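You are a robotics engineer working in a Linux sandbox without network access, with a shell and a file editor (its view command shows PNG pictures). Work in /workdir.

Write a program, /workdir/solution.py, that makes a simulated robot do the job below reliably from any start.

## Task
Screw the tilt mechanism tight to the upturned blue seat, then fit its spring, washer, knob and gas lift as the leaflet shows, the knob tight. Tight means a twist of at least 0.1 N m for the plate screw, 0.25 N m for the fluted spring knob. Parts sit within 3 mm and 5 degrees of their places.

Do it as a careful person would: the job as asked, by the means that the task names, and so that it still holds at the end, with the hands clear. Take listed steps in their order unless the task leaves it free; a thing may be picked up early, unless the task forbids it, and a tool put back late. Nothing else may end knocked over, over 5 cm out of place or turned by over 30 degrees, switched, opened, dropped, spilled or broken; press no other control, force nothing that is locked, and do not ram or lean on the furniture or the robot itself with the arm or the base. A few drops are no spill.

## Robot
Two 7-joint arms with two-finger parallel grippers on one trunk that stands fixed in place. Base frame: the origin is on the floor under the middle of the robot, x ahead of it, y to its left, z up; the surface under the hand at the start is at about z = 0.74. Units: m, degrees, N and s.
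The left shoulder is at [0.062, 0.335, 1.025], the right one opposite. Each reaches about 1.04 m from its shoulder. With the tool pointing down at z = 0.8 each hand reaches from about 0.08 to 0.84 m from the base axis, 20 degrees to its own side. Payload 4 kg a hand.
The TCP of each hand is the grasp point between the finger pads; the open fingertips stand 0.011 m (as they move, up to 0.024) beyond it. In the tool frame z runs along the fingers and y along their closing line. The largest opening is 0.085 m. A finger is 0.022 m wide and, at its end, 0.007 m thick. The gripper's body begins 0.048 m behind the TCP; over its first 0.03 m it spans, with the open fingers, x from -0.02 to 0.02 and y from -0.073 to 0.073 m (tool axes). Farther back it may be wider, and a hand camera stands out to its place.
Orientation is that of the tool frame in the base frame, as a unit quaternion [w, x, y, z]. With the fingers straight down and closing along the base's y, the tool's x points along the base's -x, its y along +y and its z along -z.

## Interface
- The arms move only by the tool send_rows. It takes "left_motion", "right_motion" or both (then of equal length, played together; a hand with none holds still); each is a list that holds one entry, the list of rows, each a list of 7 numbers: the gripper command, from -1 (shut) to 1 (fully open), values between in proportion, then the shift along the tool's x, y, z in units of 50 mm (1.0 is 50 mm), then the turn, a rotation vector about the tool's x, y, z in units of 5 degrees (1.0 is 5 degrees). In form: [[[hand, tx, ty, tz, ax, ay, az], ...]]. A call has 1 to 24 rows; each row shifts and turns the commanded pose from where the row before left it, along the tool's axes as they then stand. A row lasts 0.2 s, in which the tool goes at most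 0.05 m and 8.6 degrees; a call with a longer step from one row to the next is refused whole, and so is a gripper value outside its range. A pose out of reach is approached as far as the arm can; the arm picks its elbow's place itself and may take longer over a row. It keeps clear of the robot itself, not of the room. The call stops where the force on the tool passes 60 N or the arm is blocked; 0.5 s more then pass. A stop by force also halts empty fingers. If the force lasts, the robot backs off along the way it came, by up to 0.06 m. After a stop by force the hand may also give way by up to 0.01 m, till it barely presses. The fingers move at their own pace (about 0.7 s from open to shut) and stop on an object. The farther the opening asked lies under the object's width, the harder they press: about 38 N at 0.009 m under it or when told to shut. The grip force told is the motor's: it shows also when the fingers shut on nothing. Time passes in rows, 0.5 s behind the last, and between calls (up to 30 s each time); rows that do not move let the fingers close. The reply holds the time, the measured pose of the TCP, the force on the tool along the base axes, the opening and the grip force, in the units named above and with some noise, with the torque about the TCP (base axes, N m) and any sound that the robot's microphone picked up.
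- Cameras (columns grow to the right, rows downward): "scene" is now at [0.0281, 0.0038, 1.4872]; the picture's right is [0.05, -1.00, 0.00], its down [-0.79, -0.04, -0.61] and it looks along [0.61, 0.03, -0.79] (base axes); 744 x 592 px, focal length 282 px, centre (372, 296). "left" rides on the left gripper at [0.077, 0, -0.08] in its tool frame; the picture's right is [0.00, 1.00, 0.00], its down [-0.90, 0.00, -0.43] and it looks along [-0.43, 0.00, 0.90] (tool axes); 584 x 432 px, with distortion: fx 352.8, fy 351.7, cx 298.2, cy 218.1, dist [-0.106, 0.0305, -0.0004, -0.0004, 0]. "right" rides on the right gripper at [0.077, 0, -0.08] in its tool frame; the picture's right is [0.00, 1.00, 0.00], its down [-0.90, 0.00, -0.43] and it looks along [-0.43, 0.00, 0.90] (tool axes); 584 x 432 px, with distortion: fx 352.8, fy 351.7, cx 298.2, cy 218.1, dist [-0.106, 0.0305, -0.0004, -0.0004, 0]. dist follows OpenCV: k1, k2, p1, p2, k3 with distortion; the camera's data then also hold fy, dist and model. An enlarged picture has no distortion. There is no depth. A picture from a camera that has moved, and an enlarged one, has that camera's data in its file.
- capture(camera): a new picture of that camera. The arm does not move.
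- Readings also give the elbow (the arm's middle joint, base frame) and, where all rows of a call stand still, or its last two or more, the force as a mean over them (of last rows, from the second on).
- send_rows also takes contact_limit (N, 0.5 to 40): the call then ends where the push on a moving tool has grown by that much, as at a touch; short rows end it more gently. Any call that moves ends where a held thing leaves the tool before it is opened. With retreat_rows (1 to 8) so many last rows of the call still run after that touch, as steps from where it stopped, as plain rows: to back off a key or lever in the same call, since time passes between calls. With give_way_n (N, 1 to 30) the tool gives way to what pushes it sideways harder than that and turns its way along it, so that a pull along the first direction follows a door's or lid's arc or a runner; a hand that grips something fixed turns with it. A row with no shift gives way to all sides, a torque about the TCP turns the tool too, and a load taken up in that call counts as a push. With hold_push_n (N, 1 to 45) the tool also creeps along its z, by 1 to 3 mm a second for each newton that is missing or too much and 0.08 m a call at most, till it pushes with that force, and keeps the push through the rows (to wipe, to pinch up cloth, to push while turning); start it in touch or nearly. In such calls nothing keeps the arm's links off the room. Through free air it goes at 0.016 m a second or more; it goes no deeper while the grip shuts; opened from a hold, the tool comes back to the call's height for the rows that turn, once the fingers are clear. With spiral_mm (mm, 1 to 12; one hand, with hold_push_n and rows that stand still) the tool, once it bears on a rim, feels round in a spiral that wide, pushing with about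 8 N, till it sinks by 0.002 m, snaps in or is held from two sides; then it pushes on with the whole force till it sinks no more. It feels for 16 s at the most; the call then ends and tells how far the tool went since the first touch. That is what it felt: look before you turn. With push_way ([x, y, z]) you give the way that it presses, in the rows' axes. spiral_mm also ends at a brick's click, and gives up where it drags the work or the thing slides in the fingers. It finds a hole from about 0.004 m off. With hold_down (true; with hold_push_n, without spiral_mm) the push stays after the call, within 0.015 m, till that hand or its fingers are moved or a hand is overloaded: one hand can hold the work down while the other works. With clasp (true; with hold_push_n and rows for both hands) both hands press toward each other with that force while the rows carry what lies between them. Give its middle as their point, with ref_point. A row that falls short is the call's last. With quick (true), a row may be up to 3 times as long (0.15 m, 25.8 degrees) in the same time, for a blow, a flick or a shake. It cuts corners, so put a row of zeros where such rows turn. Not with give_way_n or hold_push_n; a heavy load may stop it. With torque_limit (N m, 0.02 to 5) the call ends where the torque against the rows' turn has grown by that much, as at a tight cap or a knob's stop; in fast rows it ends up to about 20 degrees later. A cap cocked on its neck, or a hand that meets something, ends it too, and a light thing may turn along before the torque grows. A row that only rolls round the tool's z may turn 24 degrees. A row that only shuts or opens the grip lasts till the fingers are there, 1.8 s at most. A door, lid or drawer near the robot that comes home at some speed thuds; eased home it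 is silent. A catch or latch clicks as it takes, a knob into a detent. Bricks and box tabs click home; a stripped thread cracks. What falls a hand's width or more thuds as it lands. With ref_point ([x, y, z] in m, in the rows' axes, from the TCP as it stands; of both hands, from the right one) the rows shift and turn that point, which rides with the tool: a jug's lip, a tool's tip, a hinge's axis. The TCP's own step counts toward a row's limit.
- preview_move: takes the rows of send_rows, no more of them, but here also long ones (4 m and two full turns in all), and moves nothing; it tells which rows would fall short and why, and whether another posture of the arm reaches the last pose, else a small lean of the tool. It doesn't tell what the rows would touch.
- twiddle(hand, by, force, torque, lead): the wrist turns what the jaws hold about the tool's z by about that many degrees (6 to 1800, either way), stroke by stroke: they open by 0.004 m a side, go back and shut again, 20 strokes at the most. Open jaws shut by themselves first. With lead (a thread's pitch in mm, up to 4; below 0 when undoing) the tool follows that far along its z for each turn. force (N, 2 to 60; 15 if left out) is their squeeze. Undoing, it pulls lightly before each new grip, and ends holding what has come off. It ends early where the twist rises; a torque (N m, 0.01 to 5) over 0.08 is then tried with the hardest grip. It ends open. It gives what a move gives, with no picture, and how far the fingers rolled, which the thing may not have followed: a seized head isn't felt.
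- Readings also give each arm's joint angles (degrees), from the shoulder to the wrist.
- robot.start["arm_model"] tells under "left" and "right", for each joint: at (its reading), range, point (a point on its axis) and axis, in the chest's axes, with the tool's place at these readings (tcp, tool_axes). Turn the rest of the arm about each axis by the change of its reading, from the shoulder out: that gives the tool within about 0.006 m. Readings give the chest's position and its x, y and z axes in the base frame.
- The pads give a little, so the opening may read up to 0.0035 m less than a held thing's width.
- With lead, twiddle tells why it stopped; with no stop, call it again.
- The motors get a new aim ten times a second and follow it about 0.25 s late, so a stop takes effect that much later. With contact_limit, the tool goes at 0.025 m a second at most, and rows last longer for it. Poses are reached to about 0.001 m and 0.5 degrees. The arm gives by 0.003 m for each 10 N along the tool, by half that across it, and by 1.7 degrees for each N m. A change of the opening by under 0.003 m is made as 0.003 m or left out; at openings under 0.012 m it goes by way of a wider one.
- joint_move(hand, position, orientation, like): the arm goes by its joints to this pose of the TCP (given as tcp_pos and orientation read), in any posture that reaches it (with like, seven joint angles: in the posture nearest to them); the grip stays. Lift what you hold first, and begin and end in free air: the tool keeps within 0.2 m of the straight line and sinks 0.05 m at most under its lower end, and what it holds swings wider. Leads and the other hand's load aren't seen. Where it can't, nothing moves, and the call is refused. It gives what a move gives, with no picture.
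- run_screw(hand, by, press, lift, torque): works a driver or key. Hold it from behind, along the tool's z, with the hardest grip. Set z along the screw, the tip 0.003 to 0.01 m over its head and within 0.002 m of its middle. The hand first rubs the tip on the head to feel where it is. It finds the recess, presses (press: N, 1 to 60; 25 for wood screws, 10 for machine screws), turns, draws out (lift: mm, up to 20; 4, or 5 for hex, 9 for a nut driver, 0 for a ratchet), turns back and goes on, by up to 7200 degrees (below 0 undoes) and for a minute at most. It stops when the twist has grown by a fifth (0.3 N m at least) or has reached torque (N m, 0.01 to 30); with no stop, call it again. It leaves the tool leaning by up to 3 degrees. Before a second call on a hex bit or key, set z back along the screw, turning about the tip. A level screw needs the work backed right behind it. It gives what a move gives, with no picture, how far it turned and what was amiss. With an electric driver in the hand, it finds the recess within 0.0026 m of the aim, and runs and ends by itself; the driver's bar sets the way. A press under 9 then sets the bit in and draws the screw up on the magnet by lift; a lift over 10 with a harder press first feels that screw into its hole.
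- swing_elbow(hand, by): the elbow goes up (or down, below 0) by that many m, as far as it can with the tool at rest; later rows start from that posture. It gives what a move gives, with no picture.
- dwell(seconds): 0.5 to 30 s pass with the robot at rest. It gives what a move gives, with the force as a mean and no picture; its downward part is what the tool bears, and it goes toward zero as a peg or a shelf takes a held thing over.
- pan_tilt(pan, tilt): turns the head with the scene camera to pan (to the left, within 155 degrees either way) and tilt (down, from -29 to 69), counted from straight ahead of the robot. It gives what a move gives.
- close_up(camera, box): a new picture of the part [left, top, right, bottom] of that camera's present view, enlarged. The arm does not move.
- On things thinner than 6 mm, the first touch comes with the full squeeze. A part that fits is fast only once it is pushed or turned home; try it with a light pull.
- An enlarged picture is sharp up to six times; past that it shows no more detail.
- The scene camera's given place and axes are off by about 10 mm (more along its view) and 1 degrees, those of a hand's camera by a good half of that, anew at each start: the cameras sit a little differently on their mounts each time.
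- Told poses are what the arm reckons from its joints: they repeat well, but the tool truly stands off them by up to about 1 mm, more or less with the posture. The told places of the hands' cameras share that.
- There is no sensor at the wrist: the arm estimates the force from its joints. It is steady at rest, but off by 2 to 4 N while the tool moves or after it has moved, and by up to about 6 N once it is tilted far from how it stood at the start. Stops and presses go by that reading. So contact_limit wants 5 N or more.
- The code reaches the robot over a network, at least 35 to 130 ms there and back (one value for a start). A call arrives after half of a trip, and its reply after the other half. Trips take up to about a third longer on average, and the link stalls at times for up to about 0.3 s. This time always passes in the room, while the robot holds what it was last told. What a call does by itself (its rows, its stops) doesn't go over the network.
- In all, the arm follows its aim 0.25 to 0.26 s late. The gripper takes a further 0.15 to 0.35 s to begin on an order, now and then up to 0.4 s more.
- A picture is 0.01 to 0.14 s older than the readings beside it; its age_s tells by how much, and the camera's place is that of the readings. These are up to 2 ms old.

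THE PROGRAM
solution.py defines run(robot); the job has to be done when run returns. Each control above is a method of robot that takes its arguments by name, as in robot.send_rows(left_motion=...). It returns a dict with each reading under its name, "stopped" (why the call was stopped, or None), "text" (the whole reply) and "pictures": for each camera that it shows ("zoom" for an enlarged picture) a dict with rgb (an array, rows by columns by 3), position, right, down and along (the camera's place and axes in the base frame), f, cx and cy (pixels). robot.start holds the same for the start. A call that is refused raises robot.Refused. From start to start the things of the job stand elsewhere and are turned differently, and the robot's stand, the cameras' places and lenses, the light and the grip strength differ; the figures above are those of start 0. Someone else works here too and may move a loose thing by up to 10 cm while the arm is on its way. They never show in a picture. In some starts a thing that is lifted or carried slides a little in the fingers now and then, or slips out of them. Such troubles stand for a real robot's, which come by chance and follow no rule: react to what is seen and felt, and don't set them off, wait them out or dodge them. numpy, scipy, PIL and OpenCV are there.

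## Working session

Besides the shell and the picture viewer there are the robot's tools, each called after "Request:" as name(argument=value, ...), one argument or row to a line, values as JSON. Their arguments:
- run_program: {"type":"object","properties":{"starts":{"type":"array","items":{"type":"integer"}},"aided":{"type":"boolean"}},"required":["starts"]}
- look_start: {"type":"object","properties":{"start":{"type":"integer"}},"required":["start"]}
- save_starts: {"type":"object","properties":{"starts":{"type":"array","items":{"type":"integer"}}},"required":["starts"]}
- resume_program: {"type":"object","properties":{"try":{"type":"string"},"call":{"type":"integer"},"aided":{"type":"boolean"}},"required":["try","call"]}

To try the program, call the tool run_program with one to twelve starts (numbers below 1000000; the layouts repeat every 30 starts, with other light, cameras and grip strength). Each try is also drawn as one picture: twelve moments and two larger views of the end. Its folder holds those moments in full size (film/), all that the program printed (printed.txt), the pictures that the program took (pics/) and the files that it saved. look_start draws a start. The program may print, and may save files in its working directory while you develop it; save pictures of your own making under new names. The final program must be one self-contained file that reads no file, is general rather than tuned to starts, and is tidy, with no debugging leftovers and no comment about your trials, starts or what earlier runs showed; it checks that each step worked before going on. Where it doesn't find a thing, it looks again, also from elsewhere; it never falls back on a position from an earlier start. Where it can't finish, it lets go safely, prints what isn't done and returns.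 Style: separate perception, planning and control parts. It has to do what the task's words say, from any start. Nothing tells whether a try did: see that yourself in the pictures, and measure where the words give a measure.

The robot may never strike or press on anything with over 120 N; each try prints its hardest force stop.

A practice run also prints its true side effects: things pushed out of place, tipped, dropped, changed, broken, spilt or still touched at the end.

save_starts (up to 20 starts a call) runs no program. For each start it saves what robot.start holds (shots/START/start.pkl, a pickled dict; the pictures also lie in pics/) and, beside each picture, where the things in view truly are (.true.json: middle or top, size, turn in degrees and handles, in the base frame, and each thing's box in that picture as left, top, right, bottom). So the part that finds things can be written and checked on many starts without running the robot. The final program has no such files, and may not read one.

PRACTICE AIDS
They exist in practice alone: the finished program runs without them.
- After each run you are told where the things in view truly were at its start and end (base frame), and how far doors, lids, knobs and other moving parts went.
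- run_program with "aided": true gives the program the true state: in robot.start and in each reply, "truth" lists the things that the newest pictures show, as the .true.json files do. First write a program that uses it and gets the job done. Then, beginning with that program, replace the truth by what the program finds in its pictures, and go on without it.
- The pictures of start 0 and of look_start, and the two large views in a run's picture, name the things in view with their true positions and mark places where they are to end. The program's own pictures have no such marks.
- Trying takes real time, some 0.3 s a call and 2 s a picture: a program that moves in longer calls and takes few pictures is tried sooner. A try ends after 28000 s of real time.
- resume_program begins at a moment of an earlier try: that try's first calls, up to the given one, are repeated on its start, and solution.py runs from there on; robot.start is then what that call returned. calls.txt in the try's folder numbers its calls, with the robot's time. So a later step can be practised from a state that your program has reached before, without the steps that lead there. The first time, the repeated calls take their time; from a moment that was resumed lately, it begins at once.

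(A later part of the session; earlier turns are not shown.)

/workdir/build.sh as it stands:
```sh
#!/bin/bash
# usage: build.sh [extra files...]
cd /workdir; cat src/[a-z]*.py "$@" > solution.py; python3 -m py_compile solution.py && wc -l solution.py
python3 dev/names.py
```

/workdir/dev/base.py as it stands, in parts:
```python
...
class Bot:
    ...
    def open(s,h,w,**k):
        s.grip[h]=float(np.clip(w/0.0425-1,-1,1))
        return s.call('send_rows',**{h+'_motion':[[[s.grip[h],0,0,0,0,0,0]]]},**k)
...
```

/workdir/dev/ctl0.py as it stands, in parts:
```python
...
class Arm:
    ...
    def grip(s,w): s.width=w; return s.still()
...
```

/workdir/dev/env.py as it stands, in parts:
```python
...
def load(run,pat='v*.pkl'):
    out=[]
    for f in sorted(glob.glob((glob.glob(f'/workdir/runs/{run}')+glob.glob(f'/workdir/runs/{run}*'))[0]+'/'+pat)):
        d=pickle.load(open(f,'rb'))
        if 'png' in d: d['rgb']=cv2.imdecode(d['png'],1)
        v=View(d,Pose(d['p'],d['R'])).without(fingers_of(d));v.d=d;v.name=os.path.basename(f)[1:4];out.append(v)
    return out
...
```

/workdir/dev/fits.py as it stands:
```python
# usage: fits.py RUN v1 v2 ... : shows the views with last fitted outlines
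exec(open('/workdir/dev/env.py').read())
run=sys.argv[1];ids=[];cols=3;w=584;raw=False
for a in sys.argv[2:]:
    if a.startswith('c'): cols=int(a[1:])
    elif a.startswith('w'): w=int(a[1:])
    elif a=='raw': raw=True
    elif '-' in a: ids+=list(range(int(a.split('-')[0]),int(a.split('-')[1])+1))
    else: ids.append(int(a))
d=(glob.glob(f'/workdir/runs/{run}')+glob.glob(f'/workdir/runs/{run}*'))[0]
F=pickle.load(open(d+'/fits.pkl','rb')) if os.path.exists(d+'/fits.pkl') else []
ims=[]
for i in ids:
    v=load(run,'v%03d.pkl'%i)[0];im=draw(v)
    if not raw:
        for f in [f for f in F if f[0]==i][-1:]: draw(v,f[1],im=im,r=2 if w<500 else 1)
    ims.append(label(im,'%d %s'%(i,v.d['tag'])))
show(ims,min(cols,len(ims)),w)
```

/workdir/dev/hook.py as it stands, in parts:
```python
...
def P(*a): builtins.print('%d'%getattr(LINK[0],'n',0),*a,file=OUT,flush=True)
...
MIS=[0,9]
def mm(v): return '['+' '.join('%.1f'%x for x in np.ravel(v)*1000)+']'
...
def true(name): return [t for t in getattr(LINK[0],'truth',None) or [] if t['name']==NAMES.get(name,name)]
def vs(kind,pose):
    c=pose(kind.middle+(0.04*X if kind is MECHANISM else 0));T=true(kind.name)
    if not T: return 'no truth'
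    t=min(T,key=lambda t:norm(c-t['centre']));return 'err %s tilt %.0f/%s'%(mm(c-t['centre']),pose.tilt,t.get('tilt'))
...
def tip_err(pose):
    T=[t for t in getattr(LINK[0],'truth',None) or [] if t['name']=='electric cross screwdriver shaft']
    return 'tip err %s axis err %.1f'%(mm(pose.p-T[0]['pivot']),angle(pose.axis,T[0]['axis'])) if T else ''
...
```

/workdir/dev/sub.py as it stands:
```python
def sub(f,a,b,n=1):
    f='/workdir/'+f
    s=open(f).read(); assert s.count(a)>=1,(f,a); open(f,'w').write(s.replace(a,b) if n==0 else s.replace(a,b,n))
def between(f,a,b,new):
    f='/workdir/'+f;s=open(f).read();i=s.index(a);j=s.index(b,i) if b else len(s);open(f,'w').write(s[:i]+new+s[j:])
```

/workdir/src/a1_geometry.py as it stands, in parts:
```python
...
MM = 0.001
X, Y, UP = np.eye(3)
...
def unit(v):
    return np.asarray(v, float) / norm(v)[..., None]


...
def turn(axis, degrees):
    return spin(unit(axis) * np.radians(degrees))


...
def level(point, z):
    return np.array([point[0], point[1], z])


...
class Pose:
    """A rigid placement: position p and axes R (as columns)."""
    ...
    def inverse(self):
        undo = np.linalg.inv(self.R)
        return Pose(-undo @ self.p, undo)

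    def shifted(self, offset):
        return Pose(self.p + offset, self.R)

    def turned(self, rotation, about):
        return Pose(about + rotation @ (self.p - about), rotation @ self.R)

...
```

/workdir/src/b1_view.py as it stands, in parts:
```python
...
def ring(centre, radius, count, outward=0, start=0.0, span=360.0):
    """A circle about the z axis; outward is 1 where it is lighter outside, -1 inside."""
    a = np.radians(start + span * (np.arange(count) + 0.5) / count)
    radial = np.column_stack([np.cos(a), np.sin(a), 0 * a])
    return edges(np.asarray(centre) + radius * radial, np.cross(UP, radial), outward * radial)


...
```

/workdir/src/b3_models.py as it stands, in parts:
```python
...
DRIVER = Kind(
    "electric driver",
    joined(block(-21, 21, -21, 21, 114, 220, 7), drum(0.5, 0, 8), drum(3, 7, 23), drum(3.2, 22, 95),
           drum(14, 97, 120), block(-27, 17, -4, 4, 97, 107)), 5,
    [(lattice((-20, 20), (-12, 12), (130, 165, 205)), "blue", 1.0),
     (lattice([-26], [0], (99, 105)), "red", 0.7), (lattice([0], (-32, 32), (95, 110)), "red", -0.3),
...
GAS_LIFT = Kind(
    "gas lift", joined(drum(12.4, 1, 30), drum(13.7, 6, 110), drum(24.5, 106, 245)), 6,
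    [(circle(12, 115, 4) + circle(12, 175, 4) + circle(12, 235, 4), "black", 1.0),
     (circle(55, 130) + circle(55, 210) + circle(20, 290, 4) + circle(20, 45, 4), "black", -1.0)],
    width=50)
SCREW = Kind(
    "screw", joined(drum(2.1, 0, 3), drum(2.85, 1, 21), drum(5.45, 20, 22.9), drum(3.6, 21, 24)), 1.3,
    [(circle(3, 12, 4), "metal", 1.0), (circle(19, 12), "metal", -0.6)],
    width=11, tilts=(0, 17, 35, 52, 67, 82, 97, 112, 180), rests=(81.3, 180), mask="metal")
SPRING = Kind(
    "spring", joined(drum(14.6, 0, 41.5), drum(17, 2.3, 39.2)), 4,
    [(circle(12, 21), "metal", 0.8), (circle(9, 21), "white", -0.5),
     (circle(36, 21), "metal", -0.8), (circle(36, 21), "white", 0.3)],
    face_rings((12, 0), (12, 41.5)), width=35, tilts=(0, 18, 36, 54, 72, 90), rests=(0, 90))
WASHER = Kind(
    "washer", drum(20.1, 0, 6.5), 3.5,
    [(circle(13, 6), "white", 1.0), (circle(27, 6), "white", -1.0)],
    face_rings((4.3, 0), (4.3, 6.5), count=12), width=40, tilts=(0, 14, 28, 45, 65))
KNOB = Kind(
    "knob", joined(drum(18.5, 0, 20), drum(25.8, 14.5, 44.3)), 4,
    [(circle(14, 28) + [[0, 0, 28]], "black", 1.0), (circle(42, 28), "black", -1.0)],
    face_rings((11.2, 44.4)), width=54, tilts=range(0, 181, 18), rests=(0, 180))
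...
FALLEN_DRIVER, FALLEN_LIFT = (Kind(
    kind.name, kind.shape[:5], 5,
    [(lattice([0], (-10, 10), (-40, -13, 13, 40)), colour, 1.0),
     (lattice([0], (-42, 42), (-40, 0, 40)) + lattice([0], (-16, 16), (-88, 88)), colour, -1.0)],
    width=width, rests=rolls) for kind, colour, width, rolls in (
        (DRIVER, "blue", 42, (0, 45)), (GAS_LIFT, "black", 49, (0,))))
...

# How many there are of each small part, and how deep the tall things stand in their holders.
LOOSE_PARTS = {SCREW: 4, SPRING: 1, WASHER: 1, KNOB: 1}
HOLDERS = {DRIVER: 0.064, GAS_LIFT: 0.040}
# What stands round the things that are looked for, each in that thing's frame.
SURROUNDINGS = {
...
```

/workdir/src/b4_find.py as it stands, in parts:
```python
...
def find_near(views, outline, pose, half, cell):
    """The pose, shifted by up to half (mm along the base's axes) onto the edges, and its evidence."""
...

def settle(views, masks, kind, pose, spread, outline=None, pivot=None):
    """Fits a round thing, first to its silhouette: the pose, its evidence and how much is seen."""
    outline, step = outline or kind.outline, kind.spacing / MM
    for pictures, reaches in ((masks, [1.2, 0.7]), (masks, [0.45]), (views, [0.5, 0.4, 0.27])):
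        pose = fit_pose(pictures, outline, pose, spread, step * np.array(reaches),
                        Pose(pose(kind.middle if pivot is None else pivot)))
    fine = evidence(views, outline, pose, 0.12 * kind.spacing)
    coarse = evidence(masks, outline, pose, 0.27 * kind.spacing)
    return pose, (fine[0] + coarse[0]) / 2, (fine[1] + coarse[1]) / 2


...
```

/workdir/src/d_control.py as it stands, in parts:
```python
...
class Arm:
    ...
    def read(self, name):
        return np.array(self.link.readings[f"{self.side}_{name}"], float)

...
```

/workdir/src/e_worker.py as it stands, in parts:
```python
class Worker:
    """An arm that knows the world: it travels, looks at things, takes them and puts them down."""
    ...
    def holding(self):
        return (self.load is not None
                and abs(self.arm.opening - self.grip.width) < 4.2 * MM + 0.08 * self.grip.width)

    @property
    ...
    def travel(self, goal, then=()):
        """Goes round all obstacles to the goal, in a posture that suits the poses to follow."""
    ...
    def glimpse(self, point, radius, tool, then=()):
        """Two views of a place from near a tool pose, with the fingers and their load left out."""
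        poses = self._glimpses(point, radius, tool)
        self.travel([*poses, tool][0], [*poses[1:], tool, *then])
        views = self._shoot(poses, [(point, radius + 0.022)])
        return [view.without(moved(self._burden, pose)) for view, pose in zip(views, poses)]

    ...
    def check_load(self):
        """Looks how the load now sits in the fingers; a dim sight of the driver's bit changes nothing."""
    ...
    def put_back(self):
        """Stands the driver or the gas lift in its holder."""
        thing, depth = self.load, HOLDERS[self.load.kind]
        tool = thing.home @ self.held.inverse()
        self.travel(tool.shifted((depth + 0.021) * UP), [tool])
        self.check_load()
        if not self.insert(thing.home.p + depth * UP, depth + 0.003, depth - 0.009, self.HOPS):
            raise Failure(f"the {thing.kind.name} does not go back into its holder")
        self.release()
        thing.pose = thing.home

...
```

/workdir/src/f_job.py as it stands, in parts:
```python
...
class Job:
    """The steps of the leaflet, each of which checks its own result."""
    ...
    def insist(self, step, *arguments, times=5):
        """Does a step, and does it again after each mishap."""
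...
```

```bash
cd /workdir && python3 - <<'EOF'
exec(open('dev/sub.py').read())
sub('src/e_worker.py','''        return (self.load is not None
                and abs(self.arm.opening - self.grip.width) < 4.2 * MM + 0.08 * self.grip.width)
''','''        """Whether the opening fits the load; the square driver may also be held across its corners."""
        if self.load is None:
            return False
        width = self.grip.width * (1.18 if self.load.kind in (DRIVER, FALLEN_DRIVER) else 1.0)
        return 0.92 * self.grip.width - 4.2 * MM < self.arm.opening < 1.08 * width + 4.2 * MM
''')
sub('src/e_worker.py','''        thing, depth = self.load, HOLDERS[self.load.kind]
        tool = thing.home @ self.held.inverse()
        self.travel(tool.shifted((depth + 0.021) * UP), [tool])
        self.check_load()
''','''        thing = self.load
        depth, bore = HOLDERS[thing.kind], HOLDER_BORES[thing.kind]
        tool = thing.home @ self.held.inverse()
        views = self.glimpse(thing.home.p + depth * UP, bore + 0.008, tool.shifted((depth + 0.021) * UP), [tool])
        home, merit = find_holder(views, thing.kind, thing.home)
        if merit > 0.5:
            thing.home = home
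        self.check_load()
        tool = thing.home @ self.held.inverse()
        self.travel(tool.shifted((depth + 0.015) * UP), [tool])
''')
sub('src/b4_find.py','''def settle(''','''def find_holder(views, kind, home):
    """Where a tall thing stands in its holder, from the dark mouth of the empty hole."""
    mouth = ring(HOLDERS[kind] * UP, HOLDER_BORES[kind], 32, 1)
    pose, merit = find_near(views, lambda eye: mouth, Pose(home.p), [20, 20, 0], 1.0)
    return Pose(pose.p, home.R), merit


def settle(''')
sub('src/b3_models.py','''# How many there are of each small part, and how deep the tall things stand in their holders.
LOOSE_PARTS = {SCREW: 4, SPRING: 1, WASHER: 1, KNOB: 1}
HOLDERS = {DRIVER: 0.064, GAS_LIFT: 0.040}
''','''# How many there are of each small part; the depth and the radius of the tall things' holders.
LOOSE_PARTS = {SCREW: 4, SPRING: 1, WASHER: 1, KNOB: 1}
HOLDERS, HOLDER_BORES = {DRIVER: 0.064, GAS_LIFT: 0.040}, {DRIVER: 0.005, GAS_LIFT: 0.0145}
''')
EOF
cat > dev/t_tall.py <<'EOF'

MIS[1]=8
ERR=[None]
_cl=Worker.check_load
def cl(s):
    _cl(s)
    if ERR[0] and sys._getframe(1).f_code.co_name=='put_back':
        deg,dx,dz=ERR[0];ERR[0]=None
        pose=s.arm.pose@s.held;fw=unit(level(s.arm.pose.axis,0))
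        pose=pose.turned(turn(s.arm.pose.R[:,1],deg),s.arm.pose(s.grip.pinch)).shifted(dx*MM*fw+dz*MM*UP)
        s.held=s.arm.pose.inverse()@pose;P('  spoilt',tip_err(pose) if s.load.kind is DRIVER else vs(GAS_LIFT,pose))
Worker.check_load=cl
def swing_test(j,side,thing,cases):
    for deg,dx,dz,off in cases:
        j.insist(j.take_standing,side,thing);w=j.workers[side]
        P('== case',thing.kind.name,deg,dx,dz,off,'home',mm(thing.home.p));ERR[0]=(deg,dx,dz);thing.home=thing.home.shifted(np.array(off)*MM)
        j.insist(w.put_back,times=3);j.insist(j.locate_standing,side,thing,times=1);P('  back',[(t['centre'],t['yaw'],t.get('tilt')) for t in true(thing.kind.name)+true('tool block')])
_s2=Job.steps
def steps2(j):
    S=_s2(j);return S[:1]+[('driver',lambda:swing_test(j,'right',j.driver,DC)),('lift',lambda:swing_test(j,'left',j.lift,LC))]+S[1:2]+S[-1:]
Job.steps=steps2
DC=[(0,0,0,(0,0,0)),(3,4,2,(6,-5,0)),(-3,4,-2,(-8,4,0))];LC=[(0,0,0,(0,0,0))]
EOF
./build.sh dev/hook.py dev/t_tall.py
```

```text
3075 solution.py
```

Request:
run_program(
  starts=[63],
  aided=true,
)

```text
start 63: the program ran to its end; ended at 797 s after 588 calls; force stops 0; side effects: none; picture: runs/054_start63/film.png
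truly, at the start (base frame, m): blue task seat middle [0.648, 0.034, 0.767], turned -90.0 degrees; small tilt mechanism middle [0.608, 0.367, 0.798], turned -90.0 degrees; tilt spring middle [0.568, -0.231, 0.77], turned -90.0 degrees; spring washer middle [0.568, -0.351, 0.762], turned -90.0 degrees; short gas lift middle [0.753, 0.314, 0.871], turned -90.0 degrees; plate screw middle [0.467, -0.234, 0.744], turned -51.0 degrees; plate screw middle [0.543, -0.304, 0.753], turned -165.0 degrees; plate screw middle [0.503, -0.313, 0.761], turned -90.0 degrees; plate screw middle [0.473, -0.367, 0.749], turned -119.0 degrees; fluted spring knob middle [0.651, -0.446, 0.766], turned 3.0 degrees; electric cross screwdriver middle [0.756, -0.248, 0.899], turned -90.0 degrees; cross screwdriver middle [0.757, -0.334, 0.841], turned -90.0 degrees; knob board middle [0.578, -0.291, 0.753], turned -90.0 degrees; way bar (green end pushed in: it drives in; red: o middle [0.752, -0.248, 0.848], slid to 0.005 (shut -0.005, open 0.005); electric cross screwdriver shaft middle [0.757, -0.248, 0.795], turned to -0.1 degrees (shut 0.0, open 360.0); tool block middle [0.757, -0.291, 0.775], turned -90.0 degrees
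truly, at the end (base frame, m): blue task seat middle [0.648, 0.034, 0.767], turned -90.0 degrees; small tilt mechanism middle [0.689, 0.034, 0.844], turned -90.0 degrees; tilt spring middle [0.568, -0.231, 0.77], turned -90.0 degrees; spring washer middle [0.568, -0.351, 0.762], turned -90.0 degrees; short gas lift middle [0.649, 0.065, 0.946], turned -120.0 degrees; plate screw middle [0.467, -0.234, 0.744], turned -51.0 degrees; plate screw middle [0.543, -0.304, 0.753], turned -165.0 degrees; plate screw middle [0.503, -0.313, 0.761], turned -90.0 degrees; plate screw middle [0.473, -0.367, 0.749], turned -119.0 degrees; fluted spring knob middle [0.651, -0.446, 0.766], turned 3.0 degrees
truly, parts that move: way bar (green end pushed in: it drives in; red: o slides from -5 (shut) to 5 (open) mm: 5 at the start, 5 to 5 on the way, 5 at the end; electric cross screwdriver shaft turns from 0 (shut) to 360 (open) degrees: -0.1 at the start, -195.6 to -0.1 on the way, -195.6 at the end
Mishap: the left arm was stopped: stopped in row 4 (left hand): the held thing left the tool; the commanded pose is now the measured one.
```

```bash
cd /workdir && sed -n '/Done: finding/,$p' runs/054_start63/out.txt | grep -v "joint_move\|refused\| held \| slid \|flat\|weave\|measure" | cut -c1-170 | head -90; V=$(grep find_holder runs/054_start63/out.txt | grep -o "v[0-9]*-[0-9]*" | tr -d v | tr '\n' ' '); echo $V; python3 dev/fits.py 054_start63 $V c4 w440
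```

```text
65 ## Done: finding the parts. t=87
73 level electric driver v11-12 [757.4 -248.6 746.0] 0.1 q 0.69 err [1.4 -0.6 -43.0] tilt 0/0
79  near take_standing v13-13 [-0.5 0.1 -0.1] q 0.68
84  took electric driver op [46.8] off [-0.1 -0.1 -0.9] F [-4.   1.   2.4]
87  bit v14-15 [-0.0 -0.0 -0.0] q 0.80 tip err [1.8 -0.3 -0.0] axis err 0.7
87 == case electric driver 0 0 0 (0, 0, 0) home [757.4 -248.6 746.0]
93  near find_holder v16-17 [1.9 0.1 -0.0] q 0.56
95  bit v18-19 [0.0 0.0 0.0] q 0.92 tip err [1.8 -0.6 0.4] axis err 0.5
95   spoilt tip err [1.8 -0.6 0.4] axis err 0.5
103   lower to [743.0] foot [758.5 -248.4 746.9] F [-3.   3.  -0.8]
103   insert True taps 2  -8.4 -63.1 foot-mouth [-0.8 0.1 -63.1]
112 level electric driver v20-21 [762.3 -248.2 746.0] 0.3 q 0.69 err [1.3 -0.2 -43.0] tilt 0/1
112   back [([0.761, -0.248, 0.899], -90.0, 1), ([0.758, -0.291, 0.775], -90.0, 0)]
119 level electric driver v22-23 [762.5 -248.2 746.0] 0.1 q 0.69 err [1.5 -0.2 -43.0] tilt 0/1
124  near take_standing v24-24 [-1.2 -0.0 0.1] q 0.67
131  took electric driver op [46.3] off [-0.4 0.5 0.3] F [-3.8  1.7  3.1]
134  bit v25-26 [-0.0 0.4 -0.5] q 0.80 tip err [2.2 0.1 -1.3] axis err 0.6
134 == case electric driver 3 4 2 (6, -5, 0) home [762.5 -248.2 746.0]
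142  near find_holder v27-28 [-8.3 4.9 0.0] q 0.61
144  bit v29-30 [0.0 0.0 0.0] q 0.79 tip err [2.7 -0.3 -0.9] axis err 0.6
144   spoilt tip err [-0.2 -0.3 1.2] axis err 2.4
193   lower to [743.0] foot [761.8 -248.0 749.1] F [-0.9  1.4 -0.6]
193   insert True taps 17  -3.2 0.3 3.0 3.0 2.3 2.3 3.3 3.3 1.9 1.9 2.9 2.8 1.0 2.5 2.5 -8.7 -60.9 foot-mouth [1.5 0.3 -60.9]
204 level electric driver v31-32 [760.6 -247.6 746.0] 0.3 q 0.70 err [1.6 0.4 -43.0] tilt 0/1
204   back [([0.759, -0.248, 0.899], -90.0, 1), ([0.76, -0.29, 0.775], -92.0, 0)]
211 level electric driver v33-34 [760.5 -247.8 746.0] 0.3 q 0.69 err [1.5 0.2 -43.0] tilt 0/1
217  near take_standing v35-35 [-0.9 -0.3 -0.3] q 0.67
224  took electric driver op [47.3] off [-0.4 -0.0 0.2] F [-3.6  0.2  4. ]
227  bit v36-37 [0.4 -0.0 -0.5] q 0.81 tip err [2.3 -0.4 -0.4] axis err 0.9
227 == case electric driver -3 4 -2 (-8, 4, 0) home [760.5 -247.8 746.0]
235  near find_holder v38-39 [11.6 -4.1 -0.0] q 0.57
237  bit v40-41 [0.8 -0.0 -0.5] q 0.83 tip err [2.1 -0.4 -0.6] axis err 0.9
237   spoilt tip err [13.1 -0.5 -2.3] axis err 3.9
260   lower to [743.0] foot [764.2 -248.0 744.3] F [-2.8  1.8  1.3]
260   insert True taps 4  -2.7 -2.2 -2.6 -7.7 foot-mouth [0.1 -0.1 -65.7]
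269 level electric driver v42-43 [764.8 -246.9 746.0] 0.4 q 0.69 err [0.8 0.1 -43.0] tilt 0/1
269   back [([0.764, -0.247, 0.899], -90.0, 1), ([0.76, -0.29, 0.775], -92.0, 0)]
269 ## Done: driver. t=355
279 level gas lift v44-45 [754.6 312.3 749.0] 0.0 q 0.77 err [1.6 -1.7 1.0] tilt 0/0
284  near take_standing v46-46 [-0.6 0.5 -0.1] q 0.82
291  took gas lift op [48.5] off [-0.8 0.5 -0.3] F [-1.1 -0.5  3.5]
293  sunk gas lift v47-47 foot [-0.0 0.0 -0.5] q 0.73 err [1.4 -0.8 0.5] tilt 0/0
293 == case gas lift 0 0 0 (0, 0, 0) home [754.6 312.3 749.0]
296  near: no views
297  sunk gas lift v48-48 foot [0.0 0.0 0.0] q 0.73 err [2.0 -1.1 1.0] tilt 0/0
297   spoilt err [2.0 -1.1 1.0] tilt 0/0
306   lower to [746.0] foot [754.3 312.2 748.8] F [-1.   0.5 -0.1]
306   insert True taps 2  -8.7 -40.2 foot-mouth [-0.3 -0.1 -40.2]
317 level gas lift v49-50 [754.4 311.8 749.0] 0.0 q 0.77 err [1.4 -2.2 1.0] tilt 0/0
317   back [([0.753, 0.314, 0.871], -90.0, 0)]
317 ## Done: lift. t=421
338  near carry_mechanism v55-55 [0.7 0.0 -0.0] q 0.80
344  took tilt mechanism op [58.1] off [0.5 -0.5 0.3] F [-3.4 -1.4  3.5]
357 level tilt mechanism v56-57 [571.3 367.0 749.0] 0.1 q 0.77 err [0.3 -1.0 -0.1] tilt 0/0
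378  near carry_mechanism v62-62 [0.1 0.2 -0.0] q 0.79
385  took tilt mechanism op [58.1] off [-0.4 0.1 0.5] F [-1.   0.8  3.9]
428   set down, lowerings 8
443  near carry_mechanism v65-65 [0.9 0.5 -0.0] q 0.68
450  took tilt mechanism op [58.1] off [0.0 -0.1 0.2] F [-0.5 -1.4  6.3]
461   set down, lowerings 1
476  near carry_mechanism v68-68 [0.8 0.7 -0.0] q 0.69
483  took tilt mechanism op [58.1] off [0.4 0.6 -0.7] F [-0.7  0.3  4.9]
520   set down, lowerings 7
530 ## Done: putting the mechanism on the seat. t=694
538 level gas lift v71-72 [754.8 311.6 749.0] 0.0 q 0.77 err [1.8 -2.4 1.0] tilt 0/0
545  near take_standing v73-73 [-1.9 1.7 0.3] q 0.79
551  took gas lift op [48.0] off [0.6 -0.9 -0.1] F [-3.6 -0.6  2.3]
553  sunk gas lift v74-74 foot [-0.0 -0.0 -0.5] q 0.79 err [1.4 -1.9 0.1] tilt 0/0
560  near find_socket v75-76 [0.6 0.3 0.3] q 0.66
561  sunk gas lift v77-77 foot [0.0 0.0 0.0] q 0.75 err [0.6 -2.2 0.2] tilt 0/0
570   lower to [818.3] foot [648.7 63.9 822.9] F [-1.  -0.2  1.7]
570   insert True taps 2  -8.3 -28.4 foot-mouth [0.2 -0.4 -28.4]
584  near proud v78-79 [4.6 -0.8 -2.6] q 0.59
584 inspect gas lift [-2.6] err [3.6 -1.9 -2.6] tilt 0/0
584 ## Done: fitting the gas lift. t=787
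16-17 27-28 38-39
```

View /workdir/pics/s.png

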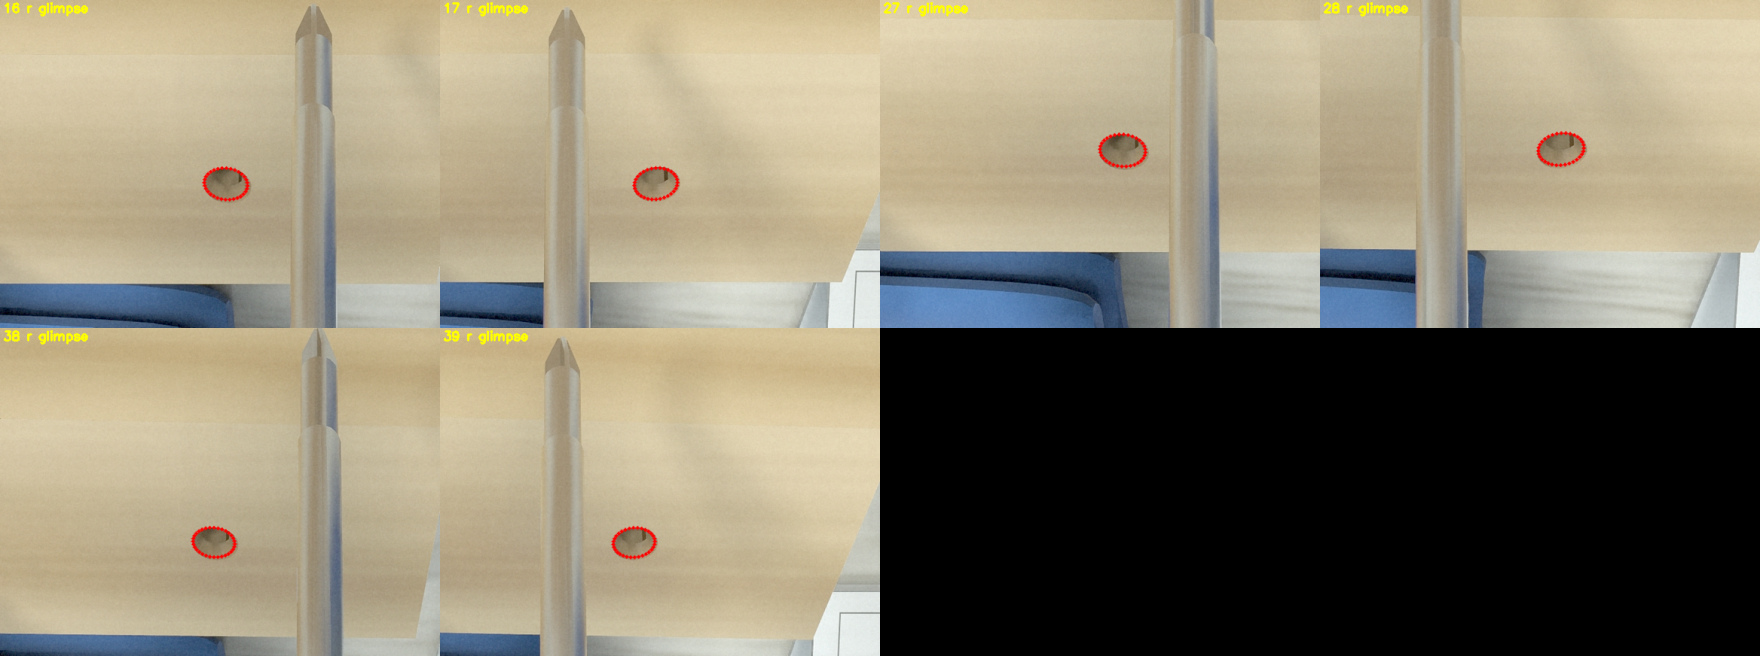

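```bash
cd /workdir && cat build.sh && md5sum solution.py old/solution_v049.py && wc -l src/*.py && diff -r old/v049 src | head -400
```

```text
#!/bin/bash
# usage: build.sh [extra files...]
cd /workdir; cat src/[a-z]*.py "$@" > solution.py; python3 -m py_compile solution.py && wc -l solution.py
python3 dev/names.py
35d5430e3d1e4ef65c0400f6cacc5d50  solution.py
8ffdff1af0ef26814ce84a9f0e008487  old/solution_v049.py
   222 src/a1_geometry.py
    34 src/a2_shapes.py
   247 src/b1_view.py
    44 src/b2_calibrate.py
   216 src/b3_models.py
   372 src/b4_find.py
    93 src/c1_kin.py
   227 src/c2_world.py
   240 src/c3_grips.py
   179 src/d_control.py
   404 src/e_worker.py
   649 src/f_job.py
  2927 total
diff -r old/v049/b3_models.py src/b3_models.py
185a186
> UPRIGHT = {fallen: kind for kind, fallen in FALLEN.items()}
187c188
< # How many there are of each small part, and how deep the tall things stand in their holders.
---
> # How many there are of each small part; the depth and the radius of the tall things' holders.
189c190
< HOLDERS = {DRIVER: 0.064, GAS_LIFT: 0.040}
---
> HOLDERS, HOLDER_BORES = {DRIVER: 0.064, GAS_LIFT: 0.040}, {DRIVER: 0.005, GAS_LIFT: 0.0145}
diff -r old/v049/b4_find.py src/b4_find.py
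212a213,219
> def find_holder(views, kind, home):
>     """Where a tall thing stands in its holder, from the dark mouth of the empty hole."""
>     mouth = ring(HOLDERS[kind] * UP, HOLDER_BORES[kind], 32, 1)
>     pose, merit = find_near(views, lambda eye: mouth, Pose(home.p), [20, 20, 0], 1.0)
>     return Pose(pose.p, home.R), merit
> 
> 
diff -r old/v049/c2_world.py src/c2_world.py
196c196
<         options = itertools.product((0, 0.015, 0.03, 0.045, 0.06, -0.02, -0.04, -0.06),
---
>         options = itertools.product((0, 0.015, 0.03, 0.045, 0.06, -0.02, -0.04, -0.06, -0.08, -0.1),
diff -r old/v049/c3_grips.py src/c3_grips.py
18a19
> # The driver is held low enough for its tip to be seen, the heavy gas lift high enough to hang.
20c21
<                   GAS_LIFT: Grip([0, 0, 131], tool_axes(0, 45), 12, 49, play=30)}
---
>                   GAS_LIFT: Grip([0, 0, 168], tool_axes(0, 45), 12, 49, play=30)}
25c26
<              for pitch in pitches for height in (150, 135, 175)
---
>              for pitch in pitches for height in ((150, 135, 175) if kind is FALLEN_DRIVER else (165, 180, 150))
34c35
<     if kind in FALLEN.values():
---
>     if kind in UPRIGHT:
49c50
<     if kind in FALLEN.values():
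---
>     if kind in UPRIGHT:
142c143
<         for yaw in (0, 35, -35) + (75, -75) * (kind in FALLEN.values()):
---
>         for yaw in (0, 35, -35) + (75, -75) * (kind in UPRIGHT):
144c145
<             pose = pose if kind in FALLEN.values() else leaning(kind, spot, pose.axis)
---
>             pose = pose if kind in UPRIGHT else leaning(kind, spot, pose.axis)
diff -r old/v049/e_worker.py src/e_worker.py
29,30c29,33
<         return (self.load is not None
<                 and abs(self.arm.opening - self.grip.width) < 4.2 * MM + 0.08 * self.grip.width)
---
>         """Whether the opening fits the load; the square driver may also be held across its corners."""
>         if self.load is None:
>             return False
>         width = self.grip.width * (1.18 if self.load.kind in (DRIVER, FALLEN_DRIVER) else 1.0)
>         return 0.92 * self.grip.width - 4.2 * MM < self.arm.opening < 1.08 * width + 4.2 * MM
230,231c233,237
<         """Lowers the load's foot to a height, or till it rests; returns the height reached."""
<         for limit, share in ((5.0, 1.0), (6.0, 0.5)):
---
>         """Lowers the load's foot to a height, or till it rests; returns the height reached.
> 
>         A tall load that binds on its way down a hole is pushed on more firmly.
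>         """
>         for limit, share in ((5.0, 1.0), (6.0, 0.5), (16.0, 0.7)):
232a239,240
>             if limit > 10 and not (self.tall_load and -0.07 < way[2] < -0.01):
>                 break
360c368,369
<         thing, depth = self.load, HOLDERS[self.load.kind]
---
>         thing = self.load
>         depth, bore = HOLDERS[thing.kind], HOLDER_BORES[thing.kind]
362c371,374
<         self.travel(tool.shifted((depth + 0.021) * UP), [tool])
---
>         views = self.glimpse(thing.home.p + depth * UP, bore + 0.008, tool.shifted((depth + 0.021) * UP), [tool])
>         home, merit = find_holder(views, thing.kind, thing.home)
>         if merit > 0.5:
>             thing.home = home
363a376,377
>         tool = thing.home @ self.held.inverse()
>         self.travel(tool.shifted((depth + 0.015) * UP), [tool])
diff -r old/v049/f_job.py src/f_job.py
110a111,113
>         """Finds the driver or the gas lift upright; till then it counts as lost."""
>         if thing.lost_at is None:
>             thing.lost_at = thing.middle
112a116
>         thing.lost_at = None
400a405
>         thing.kind, thing.lost_at = UPRIGHT[kind], near
412c417
<             thing.kind = next(kind for kind in FALLEN if FALLEN[kind] is thing.kind)
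---
>             thing.kind, thing.lost_at = UPRIGHT[thing.kind], None
414d418
<         thing.lost_at = None
534a539
>         self.locate_standing("right", self.driver)
```

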